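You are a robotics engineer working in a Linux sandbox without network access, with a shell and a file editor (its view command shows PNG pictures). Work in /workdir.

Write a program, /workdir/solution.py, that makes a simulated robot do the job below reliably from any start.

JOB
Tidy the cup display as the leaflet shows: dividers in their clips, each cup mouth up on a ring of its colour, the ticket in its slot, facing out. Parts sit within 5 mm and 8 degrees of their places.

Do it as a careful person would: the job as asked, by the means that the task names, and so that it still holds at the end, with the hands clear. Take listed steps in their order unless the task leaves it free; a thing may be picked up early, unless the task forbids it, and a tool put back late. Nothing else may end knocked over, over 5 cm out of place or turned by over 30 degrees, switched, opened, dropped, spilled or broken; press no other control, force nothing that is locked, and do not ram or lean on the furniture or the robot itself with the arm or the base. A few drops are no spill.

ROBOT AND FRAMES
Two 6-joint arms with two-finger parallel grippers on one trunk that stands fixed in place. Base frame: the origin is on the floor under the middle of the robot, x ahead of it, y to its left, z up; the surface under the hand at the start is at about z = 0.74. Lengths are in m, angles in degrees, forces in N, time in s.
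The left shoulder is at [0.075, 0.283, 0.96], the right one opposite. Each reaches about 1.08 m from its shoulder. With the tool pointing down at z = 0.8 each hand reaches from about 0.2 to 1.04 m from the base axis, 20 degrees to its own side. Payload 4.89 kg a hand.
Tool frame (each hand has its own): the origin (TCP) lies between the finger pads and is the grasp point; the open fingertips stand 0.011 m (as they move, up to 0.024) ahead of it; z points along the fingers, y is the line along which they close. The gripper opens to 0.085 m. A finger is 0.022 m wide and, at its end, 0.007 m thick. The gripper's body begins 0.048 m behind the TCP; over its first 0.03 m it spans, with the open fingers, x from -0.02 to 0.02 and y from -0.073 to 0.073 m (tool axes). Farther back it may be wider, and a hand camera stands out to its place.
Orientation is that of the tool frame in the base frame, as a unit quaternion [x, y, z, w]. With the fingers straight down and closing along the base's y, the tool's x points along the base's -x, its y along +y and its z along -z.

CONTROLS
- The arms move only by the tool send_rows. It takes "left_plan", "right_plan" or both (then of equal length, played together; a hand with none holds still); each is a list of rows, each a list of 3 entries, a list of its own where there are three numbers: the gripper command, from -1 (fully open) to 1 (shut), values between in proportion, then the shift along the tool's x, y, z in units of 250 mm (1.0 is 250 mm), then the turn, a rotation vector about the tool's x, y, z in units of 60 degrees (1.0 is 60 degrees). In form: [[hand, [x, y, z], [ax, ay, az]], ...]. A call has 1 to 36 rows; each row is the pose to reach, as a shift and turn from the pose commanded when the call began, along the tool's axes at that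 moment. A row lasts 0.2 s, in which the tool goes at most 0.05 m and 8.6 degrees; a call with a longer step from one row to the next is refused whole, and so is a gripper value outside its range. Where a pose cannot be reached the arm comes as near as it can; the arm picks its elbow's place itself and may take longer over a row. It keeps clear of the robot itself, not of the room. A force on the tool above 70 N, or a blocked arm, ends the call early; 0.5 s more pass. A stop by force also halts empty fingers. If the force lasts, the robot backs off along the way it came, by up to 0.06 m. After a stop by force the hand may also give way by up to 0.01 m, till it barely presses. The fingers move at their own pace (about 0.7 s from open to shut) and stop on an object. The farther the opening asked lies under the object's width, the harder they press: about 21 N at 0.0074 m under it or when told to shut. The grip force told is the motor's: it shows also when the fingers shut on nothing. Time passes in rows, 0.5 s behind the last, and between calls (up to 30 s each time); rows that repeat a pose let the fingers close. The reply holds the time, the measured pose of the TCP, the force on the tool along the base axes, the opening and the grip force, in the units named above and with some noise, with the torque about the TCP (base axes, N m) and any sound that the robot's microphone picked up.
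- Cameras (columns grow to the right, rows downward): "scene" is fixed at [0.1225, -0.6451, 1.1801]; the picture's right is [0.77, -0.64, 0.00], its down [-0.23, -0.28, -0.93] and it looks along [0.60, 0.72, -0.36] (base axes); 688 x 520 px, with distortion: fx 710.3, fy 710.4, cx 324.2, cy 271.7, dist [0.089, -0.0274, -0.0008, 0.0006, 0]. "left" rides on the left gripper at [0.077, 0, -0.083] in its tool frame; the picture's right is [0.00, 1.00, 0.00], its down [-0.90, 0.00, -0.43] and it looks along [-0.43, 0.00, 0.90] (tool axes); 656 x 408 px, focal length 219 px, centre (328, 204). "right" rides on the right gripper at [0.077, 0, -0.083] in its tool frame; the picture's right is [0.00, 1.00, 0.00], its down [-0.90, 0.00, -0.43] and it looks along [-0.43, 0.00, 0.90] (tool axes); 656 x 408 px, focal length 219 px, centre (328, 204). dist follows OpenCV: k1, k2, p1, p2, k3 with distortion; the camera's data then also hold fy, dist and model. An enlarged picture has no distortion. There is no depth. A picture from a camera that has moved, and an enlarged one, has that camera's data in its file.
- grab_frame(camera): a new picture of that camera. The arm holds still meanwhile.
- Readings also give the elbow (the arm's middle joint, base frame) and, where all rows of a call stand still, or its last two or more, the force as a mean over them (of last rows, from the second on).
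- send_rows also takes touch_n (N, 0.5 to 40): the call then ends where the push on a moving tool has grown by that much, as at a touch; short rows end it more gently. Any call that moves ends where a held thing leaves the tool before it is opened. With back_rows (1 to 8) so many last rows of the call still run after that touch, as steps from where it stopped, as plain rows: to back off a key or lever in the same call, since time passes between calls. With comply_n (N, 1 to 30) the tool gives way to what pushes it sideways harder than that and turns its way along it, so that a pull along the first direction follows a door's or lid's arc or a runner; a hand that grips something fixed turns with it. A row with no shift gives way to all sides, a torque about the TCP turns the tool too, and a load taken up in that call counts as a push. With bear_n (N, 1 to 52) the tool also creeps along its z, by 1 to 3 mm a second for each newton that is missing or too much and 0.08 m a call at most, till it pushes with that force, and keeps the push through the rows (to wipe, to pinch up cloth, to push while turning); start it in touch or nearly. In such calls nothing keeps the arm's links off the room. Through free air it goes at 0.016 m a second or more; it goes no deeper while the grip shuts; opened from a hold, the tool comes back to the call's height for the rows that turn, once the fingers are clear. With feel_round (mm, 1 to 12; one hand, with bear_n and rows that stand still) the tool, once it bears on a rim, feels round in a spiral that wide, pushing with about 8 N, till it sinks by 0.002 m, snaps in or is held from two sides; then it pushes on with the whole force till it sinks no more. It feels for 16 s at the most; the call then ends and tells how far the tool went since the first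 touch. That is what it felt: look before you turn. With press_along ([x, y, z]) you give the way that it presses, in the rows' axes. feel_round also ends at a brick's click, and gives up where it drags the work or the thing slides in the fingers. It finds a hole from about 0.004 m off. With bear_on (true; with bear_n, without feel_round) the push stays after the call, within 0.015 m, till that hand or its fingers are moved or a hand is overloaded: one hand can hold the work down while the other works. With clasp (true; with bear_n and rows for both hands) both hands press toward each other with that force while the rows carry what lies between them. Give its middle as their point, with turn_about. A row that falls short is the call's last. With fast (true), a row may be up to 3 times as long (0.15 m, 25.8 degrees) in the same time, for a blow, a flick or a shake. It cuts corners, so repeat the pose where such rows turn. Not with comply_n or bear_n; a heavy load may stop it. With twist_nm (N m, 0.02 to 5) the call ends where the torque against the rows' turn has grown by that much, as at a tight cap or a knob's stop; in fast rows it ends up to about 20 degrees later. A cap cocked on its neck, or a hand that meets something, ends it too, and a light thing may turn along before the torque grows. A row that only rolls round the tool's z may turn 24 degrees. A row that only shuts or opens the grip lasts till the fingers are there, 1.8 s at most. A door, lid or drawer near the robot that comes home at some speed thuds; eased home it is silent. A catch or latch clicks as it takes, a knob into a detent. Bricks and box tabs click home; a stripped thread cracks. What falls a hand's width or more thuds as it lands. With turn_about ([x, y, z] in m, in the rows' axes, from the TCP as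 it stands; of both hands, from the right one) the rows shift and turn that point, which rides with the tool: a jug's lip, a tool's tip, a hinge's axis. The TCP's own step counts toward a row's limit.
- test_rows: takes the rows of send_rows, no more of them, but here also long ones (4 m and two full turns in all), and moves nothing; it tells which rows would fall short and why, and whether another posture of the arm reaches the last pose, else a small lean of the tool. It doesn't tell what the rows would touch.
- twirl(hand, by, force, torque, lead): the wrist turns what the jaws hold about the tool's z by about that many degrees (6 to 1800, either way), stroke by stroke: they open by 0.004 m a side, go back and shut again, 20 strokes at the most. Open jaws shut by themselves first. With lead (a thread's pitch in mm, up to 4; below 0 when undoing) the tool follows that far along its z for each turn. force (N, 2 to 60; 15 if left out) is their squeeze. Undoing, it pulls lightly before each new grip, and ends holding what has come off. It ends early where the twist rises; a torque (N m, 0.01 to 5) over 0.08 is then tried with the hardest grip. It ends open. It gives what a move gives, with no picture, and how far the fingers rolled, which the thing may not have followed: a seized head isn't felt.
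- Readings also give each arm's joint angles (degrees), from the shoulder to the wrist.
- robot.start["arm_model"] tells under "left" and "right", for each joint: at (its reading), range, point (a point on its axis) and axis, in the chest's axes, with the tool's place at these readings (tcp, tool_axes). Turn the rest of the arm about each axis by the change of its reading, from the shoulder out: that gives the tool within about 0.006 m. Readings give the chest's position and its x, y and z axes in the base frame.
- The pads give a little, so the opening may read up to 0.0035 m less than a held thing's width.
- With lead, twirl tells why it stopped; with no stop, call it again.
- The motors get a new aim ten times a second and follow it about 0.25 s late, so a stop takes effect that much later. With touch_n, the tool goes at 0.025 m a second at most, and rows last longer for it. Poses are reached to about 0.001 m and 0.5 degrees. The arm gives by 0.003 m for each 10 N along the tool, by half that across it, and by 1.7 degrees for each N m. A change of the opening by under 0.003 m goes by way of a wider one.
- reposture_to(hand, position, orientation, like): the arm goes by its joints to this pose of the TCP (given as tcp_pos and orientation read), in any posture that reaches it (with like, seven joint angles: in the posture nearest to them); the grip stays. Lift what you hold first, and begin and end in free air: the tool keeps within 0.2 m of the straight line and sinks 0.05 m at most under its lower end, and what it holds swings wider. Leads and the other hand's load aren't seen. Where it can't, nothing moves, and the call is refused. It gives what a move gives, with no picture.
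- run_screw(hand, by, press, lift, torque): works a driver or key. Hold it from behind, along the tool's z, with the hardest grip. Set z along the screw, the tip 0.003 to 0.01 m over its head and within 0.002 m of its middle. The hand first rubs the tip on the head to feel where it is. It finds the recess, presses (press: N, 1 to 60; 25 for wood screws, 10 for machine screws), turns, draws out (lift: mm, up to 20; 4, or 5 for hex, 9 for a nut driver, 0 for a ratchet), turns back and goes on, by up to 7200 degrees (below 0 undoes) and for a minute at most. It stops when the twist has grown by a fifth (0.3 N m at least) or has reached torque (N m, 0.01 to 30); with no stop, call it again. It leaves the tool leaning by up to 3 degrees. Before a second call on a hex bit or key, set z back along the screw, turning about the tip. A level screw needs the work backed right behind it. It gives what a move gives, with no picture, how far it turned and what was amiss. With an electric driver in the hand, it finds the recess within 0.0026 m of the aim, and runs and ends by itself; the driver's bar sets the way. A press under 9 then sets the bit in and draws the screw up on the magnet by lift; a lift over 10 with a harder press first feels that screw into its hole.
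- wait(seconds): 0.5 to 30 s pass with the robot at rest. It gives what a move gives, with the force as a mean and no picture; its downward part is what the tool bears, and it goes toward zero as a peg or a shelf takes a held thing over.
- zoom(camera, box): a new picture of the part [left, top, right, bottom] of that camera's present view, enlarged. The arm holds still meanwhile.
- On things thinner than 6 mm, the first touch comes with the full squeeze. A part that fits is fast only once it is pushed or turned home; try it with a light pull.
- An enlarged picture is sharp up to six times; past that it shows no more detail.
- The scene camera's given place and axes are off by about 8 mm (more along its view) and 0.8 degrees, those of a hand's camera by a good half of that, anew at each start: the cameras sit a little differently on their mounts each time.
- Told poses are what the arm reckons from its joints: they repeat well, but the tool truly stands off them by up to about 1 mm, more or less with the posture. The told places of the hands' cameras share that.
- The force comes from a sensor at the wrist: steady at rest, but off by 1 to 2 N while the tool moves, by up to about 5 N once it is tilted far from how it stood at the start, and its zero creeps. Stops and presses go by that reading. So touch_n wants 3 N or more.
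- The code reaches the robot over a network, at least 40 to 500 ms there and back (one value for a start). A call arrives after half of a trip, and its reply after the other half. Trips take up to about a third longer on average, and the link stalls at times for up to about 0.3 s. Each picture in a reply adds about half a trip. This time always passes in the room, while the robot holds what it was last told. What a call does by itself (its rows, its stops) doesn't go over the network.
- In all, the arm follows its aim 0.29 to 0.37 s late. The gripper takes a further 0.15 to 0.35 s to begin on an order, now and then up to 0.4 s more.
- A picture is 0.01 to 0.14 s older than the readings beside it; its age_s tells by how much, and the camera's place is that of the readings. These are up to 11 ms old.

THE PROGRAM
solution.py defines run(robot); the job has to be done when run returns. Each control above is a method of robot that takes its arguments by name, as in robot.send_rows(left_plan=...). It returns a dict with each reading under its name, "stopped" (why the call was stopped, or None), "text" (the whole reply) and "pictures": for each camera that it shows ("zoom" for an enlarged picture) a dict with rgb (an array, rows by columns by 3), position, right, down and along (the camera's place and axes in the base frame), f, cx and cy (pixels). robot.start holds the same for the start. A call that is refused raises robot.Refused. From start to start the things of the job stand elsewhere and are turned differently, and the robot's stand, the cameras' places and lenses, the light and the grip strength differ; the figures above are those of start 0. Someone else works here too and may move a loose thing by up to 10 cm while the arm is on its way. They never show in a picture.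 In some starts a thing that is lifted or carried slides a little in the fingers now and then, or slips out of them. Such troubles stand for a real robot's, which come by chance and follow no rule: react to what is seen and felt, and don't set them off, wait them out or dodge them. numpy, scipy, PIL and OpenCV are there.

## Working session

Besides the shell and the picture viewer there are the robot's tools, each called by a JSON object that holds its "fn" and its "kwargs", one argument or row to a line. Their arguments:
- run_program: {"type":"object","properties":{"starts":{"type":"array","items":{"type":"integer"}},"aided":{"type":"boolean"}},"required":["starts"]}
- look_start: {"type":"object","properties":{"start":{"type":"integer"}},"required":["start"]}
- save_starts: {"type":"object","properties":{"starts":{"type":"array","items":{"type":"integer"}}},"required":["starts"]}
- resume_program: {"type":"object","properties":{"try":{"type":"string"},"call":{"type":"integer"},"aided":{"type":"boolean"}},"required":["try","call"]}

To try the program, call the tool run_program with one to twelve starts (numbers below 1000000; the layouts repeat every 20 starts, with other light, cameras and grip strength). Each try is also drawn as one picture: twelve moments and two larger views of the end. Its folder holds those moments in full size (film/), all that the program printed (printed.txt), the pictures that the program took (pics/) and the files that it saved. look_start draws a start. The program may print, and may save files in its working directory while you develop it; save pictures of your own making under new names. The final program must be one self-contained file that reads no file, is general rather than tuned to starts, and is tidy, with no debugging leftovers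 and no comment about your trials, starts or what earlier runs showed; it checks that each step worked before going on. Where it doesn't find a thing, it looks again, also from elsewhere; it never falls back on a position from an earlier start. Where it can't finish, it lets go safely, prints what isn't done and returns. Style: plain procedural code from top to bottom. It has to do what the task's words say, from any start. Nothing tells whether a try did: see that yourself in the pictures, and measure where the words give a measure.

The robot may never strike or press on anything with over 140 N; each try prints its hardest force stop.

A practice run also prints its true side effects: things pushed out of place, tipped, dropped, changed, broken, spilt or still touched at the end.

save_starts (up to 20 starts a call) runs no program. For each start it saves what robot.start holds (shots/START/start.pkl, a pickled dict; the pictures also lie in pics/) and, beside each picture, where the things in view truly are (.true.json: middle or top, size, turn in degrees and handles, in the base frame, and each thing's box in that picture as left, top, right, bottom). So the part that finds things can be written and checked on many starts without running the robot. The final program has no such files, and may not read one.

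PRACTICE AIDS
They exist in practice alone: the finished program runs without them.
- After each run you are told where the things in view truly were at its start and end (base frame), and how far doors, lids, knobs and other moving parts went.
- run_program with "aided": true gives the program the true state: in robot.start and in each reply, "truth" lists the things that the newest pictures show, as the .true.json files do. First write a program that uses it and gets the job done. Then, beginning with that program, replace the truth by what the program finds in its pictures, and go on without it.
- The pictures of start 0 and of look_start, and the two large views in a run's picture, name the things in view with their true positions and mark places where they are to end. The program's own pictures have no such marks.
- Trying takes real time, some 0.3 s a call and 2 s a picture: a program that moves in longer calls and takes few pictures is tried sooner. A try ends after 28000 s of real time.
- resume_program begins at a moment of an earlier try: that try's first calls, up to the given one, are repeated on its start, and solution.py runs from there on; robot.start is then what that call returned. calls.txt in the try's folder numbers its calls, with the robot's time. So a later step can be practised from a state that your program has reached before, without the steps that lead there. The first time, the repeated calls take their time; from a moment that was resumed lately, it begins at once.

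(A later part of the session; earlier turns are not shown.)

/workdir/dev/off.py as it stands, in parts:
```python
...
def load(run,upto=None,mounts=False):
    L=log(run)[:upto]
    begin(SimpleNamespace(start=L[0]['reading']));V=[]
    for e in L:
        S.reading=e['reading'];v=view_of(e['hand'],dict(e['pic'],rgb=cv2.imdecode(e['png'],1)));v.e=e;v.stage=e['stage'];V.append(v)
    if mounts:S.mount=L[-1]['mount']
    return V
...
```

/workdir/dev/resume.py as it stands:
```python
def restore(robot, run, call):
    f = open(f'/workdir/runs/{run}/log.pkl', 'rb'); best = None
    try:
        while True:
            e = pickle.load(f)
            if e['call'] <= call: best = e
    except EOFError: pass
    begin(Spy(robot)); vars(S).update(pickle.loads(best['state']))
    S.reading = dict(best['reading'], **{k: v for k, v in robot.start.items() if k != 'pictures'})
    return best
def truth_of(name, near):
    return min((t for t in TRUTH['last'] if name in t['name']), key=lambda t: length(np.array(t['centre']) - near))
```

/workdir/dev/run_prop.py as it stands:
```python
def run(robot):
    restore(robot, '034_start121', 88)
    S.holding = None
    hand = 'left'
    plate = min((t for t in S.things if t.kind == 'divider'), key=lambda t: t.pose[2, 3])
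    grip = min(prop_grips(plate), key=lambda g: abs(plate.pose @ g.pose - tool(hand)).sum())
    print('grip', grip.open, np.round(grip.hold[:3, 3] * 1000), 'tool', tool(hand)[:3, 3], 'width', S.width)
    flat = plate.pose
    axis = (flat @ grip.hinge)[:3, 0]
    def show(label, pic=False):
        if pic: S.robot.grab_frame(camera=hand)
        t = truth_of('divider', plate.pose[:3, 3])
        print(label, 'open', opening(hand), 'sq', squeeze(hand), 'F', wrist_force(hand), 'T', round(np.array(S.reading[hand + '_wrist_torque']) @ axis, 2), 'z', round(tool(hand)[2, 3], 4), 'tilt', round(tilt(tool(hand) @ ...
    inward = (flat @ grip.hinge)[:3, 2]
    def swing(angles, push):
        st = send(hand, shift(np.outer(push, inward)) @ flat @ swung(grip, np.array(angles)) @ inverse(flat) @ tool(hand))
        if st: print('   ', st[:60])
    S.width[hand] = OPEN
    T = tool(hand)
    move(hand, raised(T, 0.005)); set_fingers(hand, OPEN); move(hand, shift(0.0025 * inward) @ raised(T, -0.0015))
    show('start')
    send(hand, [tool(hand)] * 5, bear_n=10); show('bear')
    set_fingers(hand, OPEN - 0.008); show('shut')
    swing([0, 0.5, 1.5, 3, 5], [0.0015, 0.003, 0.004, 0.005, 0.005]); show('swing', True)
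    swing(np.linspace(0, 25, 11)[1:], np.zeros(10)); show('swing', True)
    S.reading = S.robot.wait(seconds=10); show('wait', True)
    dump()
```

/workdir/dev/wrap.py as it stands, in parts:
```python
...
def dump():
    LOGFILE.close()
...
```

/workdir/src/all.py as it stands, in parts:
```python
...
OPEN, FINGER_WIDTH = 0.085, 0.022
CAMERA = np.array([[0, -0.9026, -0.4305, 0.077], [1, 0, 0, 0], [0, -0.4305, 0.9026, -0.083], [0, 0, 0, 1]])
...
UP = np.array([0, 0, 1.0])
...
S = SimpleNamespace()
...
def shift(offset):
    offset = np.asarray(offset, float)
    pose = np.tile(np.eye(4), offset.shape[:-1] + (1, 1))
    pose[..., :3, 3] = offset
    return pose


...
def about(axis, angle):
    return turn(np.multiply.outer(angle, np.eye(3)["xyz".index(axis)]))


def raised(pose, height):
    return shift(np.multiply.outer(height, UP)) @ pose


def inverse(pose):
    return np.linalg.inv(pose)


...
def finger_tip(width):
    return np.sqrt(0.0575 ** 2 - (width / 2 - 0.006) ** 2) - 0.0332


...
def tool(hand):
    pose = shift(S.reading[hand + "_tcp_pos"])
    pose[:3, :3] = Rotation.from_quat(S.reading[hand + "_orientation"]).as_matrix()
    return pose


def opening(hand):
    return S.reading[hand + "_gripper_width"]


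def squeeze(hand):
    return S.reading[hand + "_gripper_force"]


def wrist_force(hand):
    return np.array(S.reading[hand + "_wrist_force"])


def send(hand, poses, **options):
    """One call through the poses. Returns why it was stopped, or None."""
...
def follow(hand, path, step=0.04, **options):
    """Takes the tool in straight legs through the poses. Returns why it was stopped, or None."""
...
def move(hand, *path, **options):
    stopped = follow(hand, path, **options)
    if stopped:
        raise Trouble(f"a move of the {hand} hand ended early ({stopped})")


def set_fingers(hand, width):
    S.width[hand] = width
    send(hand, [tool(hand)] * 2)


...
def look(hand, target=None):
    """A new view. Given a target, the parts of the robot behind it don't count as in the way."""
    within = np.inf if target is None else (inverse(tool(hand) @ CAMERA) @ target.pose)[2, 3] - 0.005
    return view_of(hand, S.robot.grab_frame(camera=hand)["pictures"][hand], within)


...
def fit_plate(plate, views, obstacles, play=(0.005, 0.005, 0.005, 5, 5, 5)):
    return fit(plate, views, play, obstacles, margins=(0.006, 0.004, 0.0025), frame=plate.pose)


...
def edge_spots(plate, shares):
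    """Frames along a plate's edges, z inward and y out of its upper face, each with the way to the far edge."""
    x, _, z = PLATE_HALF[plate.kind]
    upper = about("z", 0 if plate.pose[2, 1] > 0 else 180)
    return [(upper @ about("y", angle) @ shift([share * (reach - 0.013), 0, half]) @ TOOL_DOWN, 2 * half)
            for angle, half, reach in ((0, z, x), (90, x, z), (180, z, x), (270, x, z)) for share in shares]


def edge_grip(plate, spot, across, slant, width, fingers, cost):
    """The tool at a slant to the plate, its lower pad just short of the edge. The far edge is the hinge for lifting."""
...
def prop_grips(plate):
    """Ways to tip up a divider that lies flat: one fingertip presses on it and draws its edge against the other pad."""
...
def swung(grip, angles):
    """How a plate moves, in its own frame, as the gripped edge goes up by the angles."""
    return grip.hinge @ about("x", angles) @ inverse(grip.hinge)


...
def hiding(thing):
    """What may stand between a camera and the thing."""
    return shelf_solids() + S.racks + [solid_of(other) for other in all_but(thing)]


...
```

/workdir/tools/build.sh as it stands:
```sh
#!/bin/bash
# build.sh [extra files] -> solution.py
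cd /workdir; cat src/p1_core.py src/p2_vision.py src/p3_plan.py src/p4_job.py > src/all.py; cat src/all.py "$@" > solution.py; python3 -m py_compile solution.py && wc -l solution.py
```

```bash
cd /workdir; python3 - <<'EOF'
s=open('dev/run_prop.py').read()
i=s.index("    S.width[hand] = OPEN")
s=s[:i]+'''    ims = []
    def pic(label):
        row = []
        for side in (1, -1):
            p = inverse(CAMERA) @ np.array([0.011, side * (opening(hand) / 2 + 0.002), finger_tip(opening(hand)) - 0.003, 1])
            u, v = p[0] / p[2] * 219 + 328, p[1] / p[2] * 219 + 204
            z = S.robot.zoom(camera=hand, box=[int(u - 32), int(v - 24), int(u + 32), int(v + 24)])['pictures']['zoom']['rgb']
            im = cv2.resize(np.uint8(255 * (z / 255.) ** 0.6), (400, 300))[:, :, ::-1].copy(); cv2.putText(im, label, (4, 20), 0, 0.7, (0, 255, 0), 2); row.append(im)
        ims.append(np.vstack(row)); show(label)
    S.width[hand] = grip.open
    send(hand, [tool(hand)] * 5, bear_n=10); pic('bear')
    set_fingers(hand, grip.open - 0.012); pic('shut')
    swing([1, 1], [0, 0]); pic('1')
    swing([1, 1], [0, 0]); pic('2')
    cv2.imwrite('/workdir/view/a.png', np.hstack(ims)); cv2.imwrite('tips.png', np.hstack(ims))
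    dump()
'''
open('dev/run_prop.py','w').write(s)
EOF
tools/build.sh dev/wrap.py dev/resume.py dev/run_prop.py
```

```text
2111 solution.py
```

{"fn": "resume_program", "kwargs": {
  "try": "034_start121",
  "call": 88,
  "aided": true
}}

```text
start 121: the program ran to its end; ended at 210 s after 12 calls; force stops 0; side effects: rows divider is still touched; picture: runs/039_start121/film.png
truly, at the start (base frame, m): cup display shelf middle [0.686, -0.078, 0.766], turned -96.0 degrees; shelf divider middle [0.665, -0.35, 0.791], turned 0.0 degrees; shelf divider middle [0.665, -0.395, 0.791], turned 0.0 degrees; cup price ticket middle [0.645, -0.44, 0.767], turned -180.0 degrees; blue paper cup middle [0.466, 0.107, 0.765], turned -59.0 degrees; orange paper cup middle [0.442, 0.201, 0.771], turned 103.0 degrees; green paper cup middle [0.661, 0.125, 0.771], turned 85.0 degrees; blue paper cup middle [0.567, 0.235, 0.765], turned -153.0 degrees; orange paper cup middle [0.746, 0.132, 0.765], turned 14.0 degrees; green paper cup middle [0.771, 0.265, 0.765], turned -136.0 degrees; green paper cup middle [0.504, -0.277, 0.765], turned -88.0 degrees; blue paper cup middle [0.456, -0.053, 0.771], turned -135.0 degrees; orange paper cup middle [0.749, -0.282, 0.765], turned 43.0 degrees; cup display leaflet middle [0.934, -0.08, 0.873], turned -90.0 degrees; figure cassette middle [0.74, -0.64, 0.796], turned -90.0 degrees; name plate middle [0.555, -0.61, 0.764], turned -90.0 degrees
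truly, at the end (base frame, m): cup display shelf middle [0.686, -0.078, 0.766], turned -96.0 degrees; shelf divider middle [0.7, -0.037, 0.753], turned -6.0 degrees; shelf divider middle [0.665, -0.395, 0.791], turned 0.0 degrees; cup price ticket middle [0.645, -0.44, 0.767], turned -180.0 degrees; blue paper cup middle [0.466, 0.107, 0.765], turned -59.0 degrees; orange paper cup middle [0.442, 0.201, 0.771], turned 103.0 degrees; green paper cup middle [0.661, 0.125, 0.771], turned 85.0 degrees; blue paper cup middle [0.567, 0.235, 0.765], turned -153.0 degrees; orange paper cup middle [0.746, 0.132, 0.765], turned 14.0 degrees; green paper cup middle [0.771, 0.265, 0.765], turned -136.0 degrees; green paper cup middle [0.504, -0.277, 0.765], turned -88.0 degrees; blue paper cup middle [0.456, -0.053, 0.771], turned -135.0 degrees; orange paper cup middle [0.749, -0.282, 0.765], turned 43.0 degrees; cup display leaflet middle [0.934, -0.08, 0.873], turned -90.0 degrees; name plate middle [0.555, -0.61, 0.764], turned -90.0 degrees; square pole middle [0.555, -0.73, 0.788], turned -90.0 degrees
grip 0.08 [  0.   0. -59.] tool [ 0.6985 -0.0454  0.7674] width {'left': 0.08, 'right': 0.012}
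bear open 0.0812 sq 3.4 F [-1.8  0.9  8.6] T -0.15 z 0.7657 tilt 1.6
shut open 0.0704 sq 8.5 F [-1.5 -1.5 15.3] T -0.1 z 0.7698 tilt 1.4
1 open 0.07 sq 7.6 F [-0.2 -3.4 13. ] T -0.33 z 0.7701 tilt 1.1
2 open 0.0696 sq 6.3 F [-0.9  0.1 12.9] T -0.42 z 0.7708 tilt 0.2
```

View /workdir/runs/039_start121/tips.png

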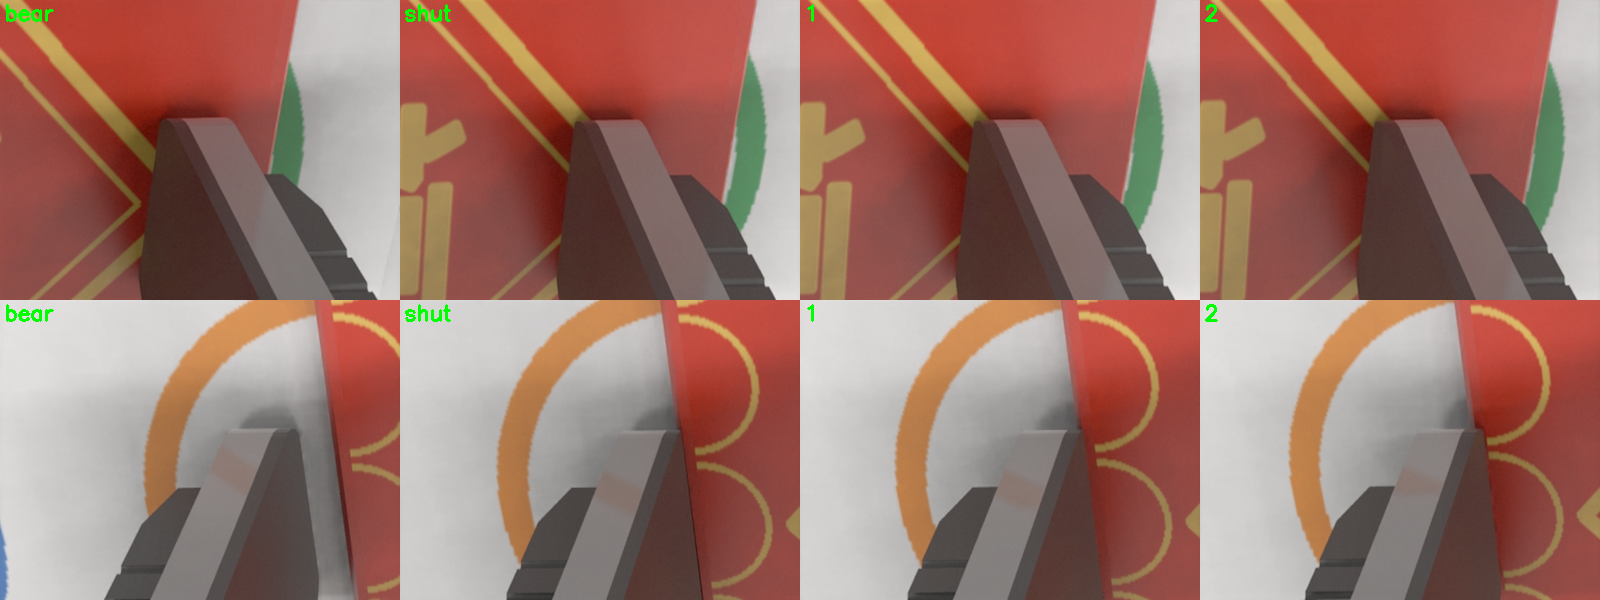

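```bash
cd /workdir; cat > dev/run_prop.py <<'EOF'
def run(robot):
    restore(robot, '034_start121', 88)
    S.holding = None
    hand = 'left'
    plate = min((t for t in S.things if t.kind == 'divider'), key=lambda t: t.pose[2, 3])
    g0 = min(prop_grips(plate), key=lambda g: abs(plate.pose @ g.pose - tool(hand)).sum())
    spot, across = min(edge_spots(plate, (0,)), key=lambda s: abs(s[0] @ shift([0, -0.0015, 0]) @ shift(s[1] * UP) - g0.hinge).sum())
    flip = 0 if (g0.hold[:3, 0] @ spot[:3, 0]) > 0 else 180
    import json
    for v in json.load(open('/workdir/dev/variants.json')):
        v = SimpleNamespace(**dict(dict(w=0.085, gap=0.001, close=0.01, more=0, push=0, bear=10, slant=88.5, swingbear=None), **v), name=v)
        grip = edge_grip(plate, spot, across, v.slant, v.w, shift(-0.0011 * UP) @ about('z', flip), 0)
        set_fingers(hand, v.w)
        follow(hand, [raised(tool(hand), 0.02), raised(plate.pose @ grip.pose, 0.06)] * 1)
        found = fit_plate(plate, [look(hand)], hiding(plate), [0.003, 0, 0.005, 0, 2, 0])
        plate.pose = flat = found.pose
        err = np.round((flat[:3, 3] - truth_of('divider', flat[:3, 3])['centre']) * 1000, 1)
        inward = (flat @ grip.hinge)[:3, 2]
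        goal = shift((0.0025 - v.gap) * inward) @ flat @ grip.pose
        move(hand, raised(goal, 0.02)); follow(hand, [goal], touch_n=5)
        send(hand, [tool(hand)] * 5, bear_n=v.bear)
        set_fingers(hand, v.w - v.close)
        a = f"open {opening(hand)} sq {squeeze(hand)} F {wrist_force(hand)} T {np.array(S.reading[hand + '_wrist_torque']) @ (flat @ grip.hinge)[:3, 0]:.2f}"
        angles = np.linspace(0, 25, 11)[1:]
        S.width[hand] -= v.more
        st = send(hand, shift(np.outer(np.minimum(angles / 4, 1) * v.push, inward)) @ flat @ swung(grip, angles) @ inverse(flat) @ tool(hand), **({'bear_n': v.swingbear} if v.swingbear else {}))
        S.robot.grab_frame(camera=hand)
        t = truth_of('divider', flat[:3, 3])
        print(v.name, err, a, '=>', (st or 'ok')[:17], t['tilt'], opening(hand), squeeze(hand), wrist_force(hand))
        if not st:
            send(hand, flat @ swung(grip, -angles) @ inverse(flat) @ tool(hand))
    dump()
EOF
echo '[{}, {"more":0.004}, {"push":0.003}, {"bear":5}, {"bear":20}, {"slant":87.5}, {"slant":89.3}, {"close":0.007}, {"w":0.08,"close":0.012,"gap":0.0025}, {"w":0.064}, {"w":0.064,"push":0.003,"more":0.004}]' > dev/variants.json
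tools/build.sh dev/wrap.py dev/resume.py dev/run_prop.py
```

```text
2110 solution.py
```

{"fn": "resume_program", "kwargs": {
  "try": "034_start121",
  "call": 88,
  "aided": true
}}

```text
start 121: the program ran to its end; ended at 319 s after 99 calls; force stops 0; side effects: rows divider is still touched; picture: runs/040_start121/film.png
truly, at the start (base frame, m): cup display shelf middle [0.686, -0.078, 0.766], turned -96.0 degrees; shelf divider middle [0.665, -0.35, 0.791], turned 0.0 degrees; shelf divider middle [0.665, -0.395, 0.791], turned 0.0 degrees; cup price ticket middle [0.645, -0.44, 0.767], turned -180.0 degrees; blue paper cup middle [0.466, 0.107, 0.765], turned -59.0 degrees; orange paper cup middle [0.442, 0.201, 0.771], turned 103.0 degrees; green paper cup middle [0.661, 0.125, 0.771], turned 85.0 degrees; blue paper cup middle [0.567, 0.235, 0.765], turned -153.0 degrees; orange paper cup middle [0.746, 0.132, 0.765], turned 14.0 degrees; green paper cup middle [0.771, 0.265, 0.765], turned -136.0 degrees; green paper cup middle [0.504, -0.277, 0.765], turned -88.0 degrees; blue paper cup middle [0.456, -0.053, 0.771], turned -135.0 degrees; orange paper cup middle [0.749, -0.282, 0.765], turned 43.0 degrees; cup display leaflet middle [0.934, -0.08, 0.873], turned -90.0 degrees; figure cassette middle [0.74, -0.64, 0.796], turned -90.0 degrees; name plate middle [0.555, -0.61, 0.764], turned -90.0 degrees
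truly, at the end (base frame, m): cup display shelf middle [0.686, -0.078, 0.766], turned -96.0 degrees; shelf divider middle [0.702, -0.023, 0.753], turned -6.0 degrees; shelf divider middle [0.665, -0.395, 0.791], turned 0.0 degrees; cup price ticket middle [0.645, -0.44, 0.767], turned -180.0 degrees; blue paper cup middle [0.466, 0.107, 0.765], turned -59.0 degrees; orange paper cup middle [0.442, 0.201, 0.771], turned 103.0 degrees; green paper cup middle [0.661, 0.125, 0.771], turned 85.0 degrees; blue paper cup middle [0.567, 0.235, 0.765], turned -153.0 degrees; orange paper cup middle [0.746, 0.132, 0.765], turned 14.0 degrees; green paper cup middle [0.771, 0.265, 0.765], turned -136.0 degrees; green paper cup middle [0.504, -0.277, 0.765], turned -88.0 degrees; blue paper cup middle [0.456, -0.053, 0.771], turned -135.0 degrees; orange paper cup middle [0.749, -0.282, 0.765], turned 43.0 degrees; cup display leaflet middle [0.934, -0.08, 0.873], turned -90.0 degrees; name plate middle [0.555, -0.61, 0.764], turned -90.0 degrees; square pole middle [0.555, -0.73, 0.788], turned -90.0 degrees
{} [1.  0.5 0.4] open 0.0772 sq 7.0 F [-0.7 -1.6 13.8] T -0.08 => stopped in row 4  90 0.0756 0.2 [ 0.8 -0.8  3.1]
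{'more': 0.004} [0.6 1.  0.4] open 0.0776 sq 10.9 F [-0.8 -2.5 15.8] T 0.08 => stopped in row 4  90 0.0724 4.7 [-0.6  2.9  8.3]
{'push': 0.003} [0.5 0.5 0.4] open 0.0776 sq 11.7 F [-3.5 -3.1 14.1] T -0.09 => stopped in row 4  90 0.0752 0.0 [-0.1 -0.9  3.1]
{'bear': 5} [0.1 0.5 0.4] open 0.0768 sq 6.0 F [-1.1 -3.1 10.4] T -0.02 => stopped in row 4  90 0.0756 0.1 [-0.3 -0.6  2.3]
{'bear': 20} [0.1 1.1 0.4] open 0.078 sq 17.2 F [-1.6 -1.4 23. ] T -0.08 => stopped in row 5  90 0.0804 1.6 [-0.2 -0.2  2.9]
{'slant': 87.5} [0.1 1.1 0.4] open 0.0768 sq 6.7 F [-2.5 -2.6 15. ] T 0.30 => stopped in row 5  90 0.0748 0.2 [-0.1 -1.4  2.9]
{'slant': 89.3} [ 0.2 -0.   0.4] open 0.078 sq 12.6 F [-1.2 -2.4 15.4] T -0.39 => stopped in row 4  90 0.0752 0.5 [-0.3 -1.3  2.5]
{'close': 0.007} [0.2 0.3 0.4] open 0.08 sq 6.6 F [-0.6 -2.6 11.9] T -0.05 => stopped in row 4  90 0.0788 0.4 [-0.3 -1.   2.4]
{'w': 0.08, 'close': 0.012, 'gap': 0.0025} [0.2 0.8 0.4] open 0.0708 sq 11.7 F [-4.2 -3.3 15.3] T -0.30 => stopped in row 4  90 0.068 0.3 [-1.5 -1.5  3.2]
{'w': 0.064} [0.9 0.5 0.4] open 0.0556 sq 5.7 F [-2.2 -1.7 13.2] T -0.13 => stopped in row 4  90 0.0544 0.0 [-0.8 -1.3  2.9]
{'w': 0.064, 'push': 0.003, 'more': 0.004} [0.1 1.4 0.4] open 0.056 sq 6.5 F [-2.3 -1.1 13.8] T -0.10 => stopped in row 4  90 0.048 0.0 [ 0.  -1.1  3.5]
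```

```bash
cd /workdir; grep -h -A6 "PICKUP divider.*prop \[" runs/0{28,29,30,31,32,34}_*/notes.txt | grep -E "PICKUP|propped|left the tool" | sed -E 's/.*(PICKUP divider [a-z]+).*(prop \[[^]]*\]).*/\1 \2/' | cut -c1-100; grep -B3 -A8 "c167" runs/034_start121/notes.txt | cut -c1-220
```

```text
PICKUP divider left prop [ 0. 14. -8.]
[c34 v12 t279]    propped 0.0749 23.3 [-1.6 -4.8 27.6]
PICKUP divider right prop [28. 14. -8.]
[c35 v12 t285]    propped 0.0726 15.8 [-1.3  2.2 20.3]
PICKUP divider right prop [ 0. 14. -8.]
[c91 v36 t207]    !! stopped in row 4 (left hand): the held thing left the tool; the commanded pose 
PICKUP divider right prop [-28.  14.  -8.]
[c129 v50 t306]    !! stopped in row 4 (left hand): the held thing left the tool; the commanded pose
PICKUP divider left prop [28. 14.  8.]
[c167 v64 t404]    propped 0.0712 16.8 [-0.1  1.  20.7]
PICKUP divider left prop [-28.  14.   8.]
[c213 v80 t520]    !! stopped in row 12 (right hand): the held thing left the tool; the commanded po
PICKUP divider right prop [ 0. 14. -8.]
[c251 v94 t621]    !! stopped in row 4 (left hand): the held thing left the tool; the commanded pose
[c159 v63 t373] == PICKUP divider left slant 20 open 0.0193 shut 0 [-49.   0.  51.] toollean 72 score -17.0 prop [28. 14.  8.] at [700.3 -33.3 753.4] tilt 90.0 | err [-0.7 -0.3  0.4] true tilt 90 yaw -6.0
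[c162 v64 t394]       fit divider seen 0.87/84 moved [ 0. -0.  0.] 0.0
[c164 v64 t397]    reached right [ 0.1 -0.3 -0.5] [-0.3 -0.1  1.2] at [700.3 -33.3 753.4] tilt 90.0 | err [-0.7 -0.3  0.4] true tilt 90 yaw -6.0
[c167 v64 t404]    propped 0.0712 16.8 [-0.1  1.  20.7]
[c170 v66 t410]       fit divider seen 0.96/107 moved [ 0.7 -1.2 -2.2] 1.3
[c172 v66 t412]    !! stopped in row 1 (left hand): the force on the tool changed by as much as was asked; the commanded pose now lies on the row's line, as far along as the tool got ["stopped in row 1 (left hand): the f
[c172 v66 t413] TROUBLE Traceback (most recent call last): |   File "solution.py", line 2072, in g |     r = f(*a, **k) |   File "solution.py", line 1793, in reach_in |     raise Trouble(f"the fingers don't get at the {p
[c199 v76 t473] STOCK True 12 [('divider', [0.666, -0.395, 0.79], 0), ('ticket', [0.645, -0.44, 0.766], 2), ('green cup', [0.504, -0.276, 0.765], 83), ('green cup', [0.771, 0.265, 0.765], 83), ('green cup', [0.661, 0.126
[c203 v78 t487]       fit divider seen 0.96/100 moved [ 2.  -1.9 -1.4] 1.2
[c203 v78 t487]       fit divider seen 0.73/115 moved [-1.2  0.7  0. ] 0.1
[c205 v79 t490]    read True
[c205 v79 t490] == PICKUP divider left slant 35 open 0.0281 shut 0 [94.  0. 50.] toollean 59 score -17.2 prop [-28.  14.   8.] at [698.8 -34.1 753.4] tilt 90.0 | err [-0.2 -0.1  0.4] true tilt 90 yaw -6.0
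```

```bash
cd /workdir; python3 - <<'EOF'
s=open('dev/run_prop.py').read()
s=s.replace("spot, across = min(edge_spots(plate, (0,)), key=lambda s: abs(s[0] @ shift([0, -0.0015, 0]) @ shift(s[1] * UP) - g0.hinge).sum())","spot, across = edge_spots(plate, (0,))[0]; print(spot[:3,3])")
open('dev/run_prop.py','w').write(s)
EOF
echo '[{}, {"more":0.004}, {"push":0.003}, {"bear":5}, {"bear":20}, {"slant":87.5}, {"slant":89.3}, {"close":0.007}, {"w":0.08,"close":0.012,"gap":0.0025, "swingbear":10}, {"w":0.064}, {"w":0.064,"push":0.003,"more":0.004}, {"swingbear":14}]' > dev/variants.json
tools/build.sh dev/wrap.py dev/resume.py dev/run_prop.py
```

```text
2110 solution.py
```

{"fn": "resume_program", "kwargs": {
  "try": "034_start121",
  "call": 88,
  "aided": true
}}

```text
start 121: the program ran to its end; ended at 370 s after 116 calls; force stops 0; side effects: rows divider is still touched; picture: runs/041_start121/film.png
truly, at the start (base frame, m): cup display shelf middle [0.686, -0.078, 0.766], turned -96.0 degrees; shelf divider middle [0.665, -0.35, 0.791], turned 0.0 degrees; shelf divider middle [0.665, -0.395, 0.791], turned 0.0 degrees; cup price ticket middle [0.645, -0.44, 0.767], turned -180.0 degrees; blue paper cup middle [0.466, 0.107, 0.765], turned -59.0 degrees; orange paper cup middle [0.442, 0.201, 0.771], turned 103.0 degrees; green paper cup middle [0.661, 0.125, 0.771], turned 85.0 degrees; blue paper cup middle [0.567, 0.235, 0.765], turned -153.0 degrees; orange paper cup middle [0.746, 0.132, 0.765], turned 14.0 degrees; green paper cup middle [0.771, 0.265, 0.765], turned -136.0 degrees; green paper cup middle [0.504, -0.277, 0.765], turned -88.0 degrees; blue paper cup middle [0.456, -0.053, 0.771], turned -135.0 degrees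; orange paper cup middle [0.749, -0.282, 0.765], turned 43.0 degrees; cup display leaflet middle [0.934, -0.08, 0.873], turned -90.0 degrees; figure cassette middle [0.74, -0.64, 0.796], turned -90.0 degrees; name plate middle [0.555, -0.61, 0.764], turned -90.0 degrees
truly, at the end (base frame, m): cup display shelf middle [0.686, -0.078, 0.766], turned -96.0 degrees; shelf divider middle [0.698, -0.061, 0.753], turned -6.0 degrees; shelf divider middle [0.665, -0.395, 0.791], turned 0.0 degrees; cup price ticket middle [0.645, -0.44, 0.767], turned -180.0 degrees; blue paper cup middle [0.466, 0.107, 0.765], turned -59.0 degrees; orange paper cup middle [0.442, 0.201, 0.771], turned 103.0 degrees; green paper cup middle [0.661, 0.125, 0.771], turned 85.0 degrees; blue paper cup middle [0.567, 0.235, 0.765], turned -153.0 degrees; orange paper cup middle [0.746, 0.132, 0.765], turned 14.0 degrees; green paper cup middle [0.771, 0.265, 0.765], turned -136.0 degrees; green paper cup middle [0.504, -0.277, 0.765], turned -88.0 degrees; blue paper cup middle [0.456, -0.053, 0.771], turned -135.0 degrees; orange paper cup middle [0.749, -0.282, 0.765], turned 43.0 degrees; cup display leaflet middle [0.934, -0.08, 0.873], turned -90.0 degrees; name plate middle [0.555, -0.61, 0.764], turned -90.0 degrees; square pole middle [0.555, -0.73, 0.788], turned -90.0 degrees
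[0.    0.    0.045]
{} [0.4 0.8 0.4] open 0.0772 sq 11.7 F [-3.4  4.9 16.3] T -0.04 => ok 66 0.0772 11.8 [-1.8  4.1 15.8]
{'more': 0.004} [0.1 0.6 0.4] open 0.0776 sq 12.3 F [-2.3  4.5 14.6] T 0.04 => stopped in row 10 90 0.0712 0.0 [0.3 0.5 2.6]
{'push': 0.003} [ 1.3 10.   0.4] open 0.0768 sq 6.4 F [-1.9  1.7 13.9] T 0.05 => ok 90 0.0752 0.0 [1.1 1.  3.1]
{'bear': 5} [0.7 0.3 0.4] open 0.0768 sq 5.6 F [-1.   3.  10.2] T -0.15 => stopped in row 5  90 0.0756 0.5 [0.2 0.8 2.8]
{'bear': 20} [0.2 1.4 0.4] open 0.0784 sq 20.1 F [-5.9  7.2 25. ] T 0.10 => ok 66 0.0784 19.9 [-5.3  6.4 23.8]
{'slant': 87.5} [0.8 0.9 0.4] open 0.0772 sq 9.7 F [-1.6  3.4 16.4] T 0.37 => ok 67 0.0772 10.4 [-0.2  2.6 14.2]
{'slant': 89.3} [1.6 9.8 0.4] open 0.0772 sq 7.0 F [-3.  -0.5 15.6] T -0.14 => ok 90 0.076 0.0 [0.1 0.5 3.2]
{'close': 0.007} [-0.2  1.1  0.4] open 0.0804 sq 9.0 F [-1.1  0.2 12.6] T -0.05 => ok 66 0.08 10.1 [-1.3  3.6 13.1]
{'w': 0.08, 'close': 0.012, 'gap': 0.0025, 'swingbear': 10} [0.5 1.1 0.4] open 0.0708 sq 12.4 F [-4.1  3.4 16.5] T -0.23 => ok 66 0.0708 15.8 [-4.3  4.5 19.4]
{'w': 0.064} [0.1 0.6 0.4] open 0.056 sq 10.2 F [-3.6  3.3 14. ] T -0.17 => stopped in row 4  90 0.0536 0.1 [0.4 0.9 3. ]
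{'w': 0.064, 'push': 0.003, 'more': 0.004} [0.4 0.  0.4] open 0.056 sq 13.7 F [-3.   5.5 14.9] T -0.27 => stopped in row 4  90 0.0484 0.1 [1.4 1.  2.5]
{'swingbear': 14} [2.  9.8 0.4] open 0.0768 sq 5.9 F [-2.3  0.7 15.7] T 0.07 => ok 90 0.078 1.0 [-0.2 -1.1  4.6]
```

```bash
cd /workdir && ls && ls src dev tools && wc -l src/*.py && cat tools/build.sh tools/sub.py
```

```text
__pycache__
dev
pics
runs
shots
solution.py
src
src_013
src_020
src_027
src_032
src_033
src_034
src_034b
start0
tools
view
dev:
cal0.npy
cal0.py
cal1.py
cal2.py
cal_left0.npy
cal_left1.npy
cal_right0.npy
cal_right1.npy
case.json
cases.py
cupdim.py
dev
dry.py
fallen.py
held.pkl
inject.py
inject_cfg.py
lib0.py
mc.py
mount.py
off.py
outline.py
rect.py
resume.py
run_case.py
run_drop.py
run_full.py
run_grip.py
run_grip2.py
run_ins.py
run_prop.py
run_soft.py
run_survey.py
runs
spies.py
story.py
t1.py
t10.py
t11.py
t12.py
t13.py
t14.py
t15.py
t16.py
t17.py
t18.py
t19.py
t2.py
t20.py
t21.py
t22.py
t23.py
t24.py
t25.py
t26.py
t27.py
t28.py
t29.py
t3.py
t4.py
t5.py
t6.py
t7.py
t8.py
t9.py
t_dead.py
t_find.py
t_held.py
t_holder.py
t_pinch.py
t_plan.py
t_rack.py
t_ring.py
t_shelf.py
t_slide.py
t_sq.py
t_x.py
variants.json
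wrap.py

src:
all.py
p1_core.py
p2_vision.py
p3_plan.py
p4_job.py

tools:
build.sh
case.sh
dev.sh
lint.py
mont.py
n.sh
sub.py
summ.py
  2020 src/all.py
   353 src/p1_core.py
   510 src/p2_vision.py
   451 src/p3_plan.py
   706 src/p4_job.py
  4040 total
#!/bin/bash
# build.sh [extra files] -> solution.py
cd /workdir; cat src/p1_core.py src/p2_vision.py src/p3_plan.py src/p4_job.py > src/all.py; cat src/all.py "$@" > solution.py; python3 -m py_compile solution.py && wc -l solution.py
def sub(path, old, new, count=1):
    s=open(path).read(); assert s.count(old)>=1, (path, old); open(path,'w').write(s.replace(old,new,count))
P1,P2,P3,P4=['/workdir/src/'+n for n in ('p1_core.py','p2_vision.py','p3_plan.py','p4_job.py')]
```

```bash
cd /workdir && cat src/p1_core.py
```

```text
"""Tidies the cup display: dividers into their clips, cups onto their rings, ticket into its slot.

Everything is found with the hands' cameras. Poses are 4 x 4 matrices, lengths are in m and
angles in degrees. These plain records are passed about:

thing  a cup or a plate (divider or ticket): its kind, colour and pose
solid  a box or a cone that is to be kept clear of, or that may hide something
view   a picture, as maps of light and colour, with the pose of the tool that took it
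grip   a way to hold a thing: the tool's pose in the thing's frame and the fingers' openings
plan   a thing, a hand, a grip, the hold as it really is, and the goal that the thing is to go to
S      all that is known of the robot and the table at present
"""
from itertools import product
from types import SimpleNamespace

import cv2
import numpy as np
from scipy import ndimage
from scipy.optimize import least_squares, minimize
from scipy.spatial.transform import Rotation

# The robot.
SIDE = {"left": 1, "right": -1}
OTHER = {"left": "right", "right": "left"}
ARM_BASE = np.array([0.06, 0.42, 0.96])
UPPER_ARM, FOREARM, WRIST_ASIDE, WRIST_AHEAD, HAND_LENGTH = 0.425, 0.392, 0.134, 0.1, 0.242
JOINT_RANGE = np.array([[-100, 100], [-70, 100], [14, 155], [-40, 220], [22, 158], [-168, 168]])
TRUNK_FRONT = 0.23
OPEN, FINGER_WIDTH = 0.085, 0.022
CAMERA = np.array([[0, -0.9026, -0.4305, 0.077], [1, 0, 0, 0], [0, -0.4305, 0.9026, -0.083], [0, 0, 0, 1]])

# The shelf, from its middle ring: x toward its back wall, y to the left, z up from its floor.
FLOOR = 0.012
RINGS = np.array([[x, y, 0] for x in (0.067, 0, -0.067) for y in (0.067, -0.067, 0)])
RING_RADII = (0.0216, 0.0250)
CLIP_Y = 0.1105
SLOT_X, SLOT_DEPTH = -0.122, 0.010
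# Its parts as boxes: floor, front wall, back wall, ticket holder and the four clips.
SHELF_PARTS = [([-0.131, -0.125, -FLOOR], [0.1115, 0.125, 0]),
               ([-0.112, -0.125, 0], [-0.107, 0.125, 0.018]),
               ([0.1065, -0.125, 0], [0.1115, 0.125, 0.040]),
               ([-0.129, -0.038, 0], [-0.116, 0.038, 0.010]),
               *(([x, y - 0.006, 0], [x + 0.013, y + 0.006, z])
                 for x, z in ((-0.107, 0.016), (0.0935, 0.03)) for y in (CLIP_Y, -CLIP_Y))]

# The parts, from their middles. A cup's z points to its mouth, a plate's y across its faces.
CUP_HALF, CUP_FOOT, CUP_RIM, CUP_SLOPE = 0.0315, 0.0208, 0.0285, 5.7
CUP_PRINT = (-0.025, 0.029)
CUP_LYING = (83, 0.025)
PLATE_HALF = {"divider": np.array([0.105, 0.0015, 0.045]), "ticket": np.array([0.035, 0.002, 0.021])}
PLATE_COUNT = {"divider": 2, "ticket": 1}
PRINT_LINE = {"divider": (-0.039, 0.010), "ticket": (0.0135, 0.022)}
RACK_FLOOR = 0.006
LEAFLET_WIDTH, LEAFLET_LENGTH = 0.42, 0.31
HUES = {"red": (0, 15), "orange": (27, 12), "green": (130, 40), "blue": (220, 28)}
CUP_COLOURS = ("green", "orange", "blue")

# How far from its expected outline the edges of a held plate are sought, round by round.
SLIDE_MARGINS = (0.014, 0.008, 0.004, 0.0025)

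UP = np.array([0, 0, 1.0])
TOOL_DOWN = np.diag([-1.0, 1, -1, 1])
BACK = np.array([[1, 0, 0, 0], [0, 1, 0, 0], [0, 0, 1, -0.14], [0, 0, 0, 1]])

S = SimpleNamespace()


class Trouble(Exception):
    """A step did not go as planned."""


# ---------------------------------------------------------------- poses

def shift(offset):
    offset = np.asarray(offset, float)
    pose = np.tile(np.eye(4), offset.shape[:-1] + (1, 1))
    pose[..., :3, 3] = offset
    return pose


def turn(vector):
    vector = np.asarray(vector, float)
    pose = np.tile(np.eye(4), vector.shape[:-1] + (1, 1))
    matrices = Rotation.from_rotvec(vector.reshape(-1, 3), degrees=True).as_matrix()
    pose[..., :3, :3] = matrices.reshape(vector.shape + (3,))
    return pose


def about(axis, angle):
    return turn(np.multiply.outer(angle, np.eye(3)["xyz".index(axis)]))


def raised(pose, height):
    return shift(np.multiply.outer(height, UP)) @ pose


def inverse(pose):
    return np.linalg.inv(pose)


def rotation_of(pose):
    return Rotation.from_matrix(pose[..., :3, :3]).as_rotvec(degrees=True)


def carried(pose, points):
    return points @ np.swapaxes(pose[..., :3, :3], -1, -2) + pose[..., None, :3, 3]


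def length(vectors):
    return np.sqrt((np.asarray(vectors) ** 2).sum(-1))


def unit(vectors):
    return vectors / (length(vectors)[..., None] + 1e-12)


def heading(vectors):
    return np.degrees(np.arctan2(vectors[..., 1], vectors[..., 0]))


def toward(angle):
    angle = np.radians(angle)
    return np.stack([np.cos(angle), np.sin(angle), np.zeros_like(angle)], -1)


def tilt(pose):
    return np.degrees(np.arccos(np.clip(pose[..., 2, 2], -1, 1)))


def wrapped(angle):
    return (angle + 180) % 360 - 180


def grid(*axes):
    return np.stack(np.meshgrid(*axes, indexing="ij"), -1).astype(float)


def tool_pose(values):
    """A tool pose from x, y, z, its lean about the base's x and y, and its spin."""
    values = np.asarray(values, float)
    return shift(values[..., :3]) @ turn(values[..., 3:] * [1, 1, 0]) @ about("z", values[..., 5]) @ TOOL_DOWN


def tool_values(pose):
    upright = pose @ TOOL_DOWN
    lean = unit(np.cross(UP, upright[:3, 2])) * tilt(upright)
    return np.r_[pose[:3, 3], lean[:2], heading((turn(-lean) @ upright)[:3, 0])]


# ---------------------------------------------------------------- the arms and the room they need

def posture(hand, poses):
    """The six joint angles and the corners of the arm, from the wrist to the shoulder."""
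    side = SIDE[hand]
    base = ARM_BASE * [1, side, 1]
    tool_x, tool_z = poses[..., :3, 0], poses[..., :3, 2]
    wrist = poses[..., :3, 3] - HAND_LENGTH * tool_z
    out = np.maximum(length((wrist - base)[..., :2]), WRIST_ASIDE + 0.01)
    swing = heading(wrist - base) + side * np.degrees(np.arcsin(WRIST_ASIDE / out))
    ahead, aside = toward(swing), toward(swing + 90)
    axis = unit(np.cross(tool_z, aside))
    knuckle = wrist - WRIST_AHEAD * axis
    far, high = ((knuckle - base) * ahead).sum(-1), knuckle[..., 2] - base[2]
    bend = np.arccos(np.clip((far ** 2 + high ** 2 - UPPER_ARM ** 2 - FOREARM ** 2) / (2 * UPPER_ARM * FOREARM), -1, 1))
    lift = np.arctan2(far, high) - np.arctan2(FOREARM * np.sin(bend), UPPER_ARM + FOREARM * np.cos(bend))
    pitch = np.arctan2(-axis[..., 2], (axis * ahead).sum(-1))
    yaw = np.arccos(np.clip((tool_z * aside).sum(-1), -1, 1))
    roll = np.arctan2((np.cross(axis, tool_x) * tool_z).sum(-1), -(tool_x * axis).sum(-1))
    angles = np.degrees(np.stack([-np.radians(swing), lift, bend, lift + bend - pitch, yaw, roll], -1))
    elbow = base + UPPER_ARM * (np.sin(lift)[..., None] * ahead + np.cos(lift)[..., None] * UP)
    inward = -side * WRIST_ASIDE * aside
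    corners = [wrist, knuckle, knuckle - inward, elbow, elbow + inward, base + inward]
    return angles, np.stack(corners, -2)


def tool_at(hand, angles):
    """The tool's pose at these joint angles."""
    swing, lift, bend, pitch, yaw, roll = np.moveaxis(angles, -1, 0)
    shoulder = shift(ARM_BASE * [1, SIDE[hand], 1]) @ about("z", -swing) @ about("y", lift)
    elbow = shoulder @ shift(UPPER_ARM * UP) @ about("y", bend)
    wrist = elbow @ shift([0, -SIDE[hand] * WRIST_ASIDE, FOREARM]) @ about("y", -pitch) @ shift([WRIST_AHEAD, 0, 0])
    return wrist @ about("x", 90 - yaw) @ TOOL_DOWN @ about("z", -roll) @ shift(HAND_LENGTH * UP)


def reaches(hand, poses, spare=0):
    angles, corners = posture(hand, poses)
    in_range = ((angles > JOINT_RANGE[:, 0] + spare) & (angles < JOINT_RANGE[:, 1] - spare)).all(-1)
    return in_range & (corners[..., :2, 0].min(-1) > TRUNK_FRONT)


def finger_tip(width):
    return np.sqrt(0.0575 ** 2 - (width / 2 - 0.006) ** 2) - 0.0332


def gripper_balls(width):
    """Balls (x, y, z, radius) in the tool frame that fill the gripper."""
    half, tip = width / 2, finger_tip(width)
    knob = np.array([half + 0.026, tip - 0.051])
    elbow = np.array([np.interp(width, [0, 0.05, OPEN], [0.057, 0.064, 0.065]), -0.063 - 0.28 * width])
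    pivot = np.array([half + 0.005, tip - 0.046])
    finger = [[x, half + 0.0035, tip - z, 0.0037] for x in (-0.0078, 0, 0.0078) for z in np.linspace(0.0035, 0.034, 5)]
    finger += [[x, half + 0.0085, tip - z, 0.0044] for x in (-0.0035, 0.0035) for z in np.linspace(0.011, 0.039, 4)]
    for x in (-1, 1):
        finger += [[x * 0.0075, *point, 0.0068] for point in np.linspace(knob, elbow, 4)]
        finger += [[x * 0.006, *(knob + pivot) / 2, 0.007]]
        finger += [[x * 0.0125, *point, 0.0075] for point in np.linspace(pivot, [0.012, -0.078], 4)]
    finger += [[0, 0.012, -0.068, 0.021], [0, 0.03, -0.085, 0.02]]
    body = [[0, 0, -z, 0.043] for z in np.linspace(0.125, 0.2, 4)]
    body += [[-0.04, 0, -0.095, 0.021], [-0.04, 0, -0.115, 0.021], [0.081, 0, -0.099, 0.021], [0.055, 0, -0.114, 0.016]]
    return np.vstack([finger, np.array(finger) * [1, -1, 1, 1], body])


def placed(poses, balls):
    centres = carried(poses, balls[:, :3])
    return np.concatenate([centres, np.broadcast_to(balls[:, 3:], centres.shape[:-1] + (1,))], -1)


def arm_balls(hand, poses):
    corners = posture(hand, poses)[1]
    balls = []
    for link, shares, radius in ((0, (-0.1, 0.45), 0.06), (1, (-0.1,), 0.068), (1, (0.45, 1.05), 0.078),
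                                 (2, np.linspace(0.14, 1, 7), 0.06), (4, np.linspace(0, 1, 6), 0.075)):
        start, end = corners[..., link, None, :], corners[..., link + 1, None, :]
        centres = start + np.array(shares)[:, None] * (end - start)
        balls.append(np.concatenate([centres, np.full(centres.shape[:-1] + (1,), radius)], -1))
    return np.concatenate(balls, -2)


def robot_balls(hand, poses, width):
    return np.concatenate([placed(poses, gripper_balls(width)), arm_balls(hand, poses)], -2)


def cup_radius(height):
    return CUP_FOOT + (height + CUP_HALF) * np.tan(np.radians(CUP_SLOPE))


def thing_balls(thing):
    """Balls in the thing's own frame that fill it."""
    if thing.kind == "cup":
        return np.array([[*(toward(angle) * (cup_radius(z) - 0.003) + z * UP), 0.004]
                         for z in (-0.0275, 0, 0.0275) for angle in range(0, 360, 30)])
    x, y, z = PLATE_HALF[thing.kind]
    spots = grid(np.linspace(y - x, x - y, int(x * 200)), [0], [y - z, 0, z - y]).reshape(-1, 3)
    return np.c_[spots, np.full(len(spots), y)]


def solid_box(pose, low, high):
    low, high = np.array(low), np.array(high)
    return SimpleNamespace(pose=pose @ shift((low + high) / 2), half=(high - low) / 2, cup=False)


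def solid_of(thing):
    cup = thing.kind == "cup"
    half = np.array([CUP_RIM, CUP_RIM, CUP_HALF]) if cup else PLATE_HALF[thing.kind]
    return SimpleNamespace(pose=thing.pose, half=half, cup=cup)


def distance_to(solid, points):
    local = (points - solid.pose[:3, 3]) @ solid.pose[:3, :3]
    if solid.cup:
        wall = cup_radius(np.clip(local[..., 2], -CUP_HALF, CUP_HALF)) + 0.001
        beyond = np.stack([length(local[..., :2]) - wall, abs(local[..., 2]) - CUP_HALF], -1)
    else:
        beyond = abs(local) - solid.half
    return length(np.maximum(beyond, 0)) + np.minimum(beyond.max(-1), 0)


def clearance(balls, obstacles, enough=0.05):
    """The least gap between each set of balls and the obstacles, counted up to enough."""
    flat = balls.reshape(-1, 4)
    gaps = np.full(len(flat), enough)
    bottom = flat[:, 2] - flat[:, 3]
    for solid in obstacles:
        extent = abs(solid.pose[:3, :3]) @ solid.half + enough
        near = np.flatnonzero(bottom < solid.pose[2, 3] + extent[2])
        for axis in (0, 1):
            near = near[abs(flat[near, axis] - solid.pose[axis, 3]) < extent[axis] + flat[near, 3]]
        gaps[near] = np.minimum(gaps[near], distance_to(solid, flat[near, :3]) - flat[near, 3])
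    return gaps.reshape(balls.shape[:-1]).min(-1)


def gap_between(balls, others):
    balls, others = balls[..., None, :], others[..., None, :, :]
    return (length(balls[..., :3] - others[..., :3]) - balls[..., 3] - others[..., 3]).min((-1, -2))


def gap_between_arms(hand, poses, other_poses):
    hull = np.array([[0, 0, -0.02, 0.06], [0, 0, -0.08, 0.075], [0.07, 0, -0.1, 0.035], [0, 0, -0.17, 0.05]])
    return gap_between(np.concatenate([placed(poses, hull), arm_balls(hand, poses)], -2),
                       np.concatenate([placed(other_poses, hull), arm_balls(OTHER[hand], other_poses)], -2))


# ---------------------------------------------------------------- readings and moves

def tool(hand):
    pose = shift(S.reading[hand + "_tcp_pos"])
    pose[:3, :3] = Rotation.from_quat(S.reading[hand + "_orientation"]).as_matrix()
    return pose


def opening(hand):
    return S.reading[hand + "_gripper_width"]


def squeeze(hand):
    return S.reading[hand + "_gripper_force"]


def wrist_force(hand):
    return np.array(S.reading[hand + "_wrist_force"])


def send(hand, poses, **options):
    """One call through the poses. Returns why it was stopped, or None."""
    steps = inverse(tool(hand)) @ np.array(poses)
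    command = float(np.clip(1 - 2 * S.width[hand] / OPEN, -1, 1))
    rows = [[command, (step[:3, 3] / 0.25).tolist(), (rotation_of(step) / 60).tolist()] for step in steps]
    S.reading = S.robot.send_rows(**{hand + "_plan": rows}, **options)
    return S.reading["stopped"]


def follow(hand, path, step=0.04, **options):
    """Takes the tool in straight legs through the poses. Returns why it was stopped, or None."""
    rows = [tool(hand)]
    for goal in path:
        start = rows[-1]
        leg = inverse(start) @ goal
        count = int(max(length(leg[:3, 3]) / step, length(rotation_of(leg)) / 7.5)) + 1
        shares = np.arange(1, count + 1)[:, None] / count
        rows.extend(start @ shift(shares * leg[:3, 3]) @ turn(shares * rotation_of(leg)))
    rows = np.array(rows[1:])
    while len(rows):
        within = length(rotation_of(inverse(tool(hand)) @ rows[:34])) < 150
        count = int(np.cumprod(within).sum())
        stopped = send(hand, rows[:count], **options)
        if stopped:
            return stopped
        miss = inverse(tool(hand)) @ rows[count - 1]
        if length(miss[:3, 3]) > 0.009 or length(rotation_of(miss)) > 2:
            return "the arm fell short"
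        rows = rows[count:]
    return None


def move(hand, *path, **options):
    stopped = follow(hand, path, **options)
    if stopped:
        raise Trouble(f"a move of the {hand} hand ended early ({stopped})")


def set_fingers(hand, width):
    S.width[hand] = width
    send(hand, [tool(hand)] * 2)
```

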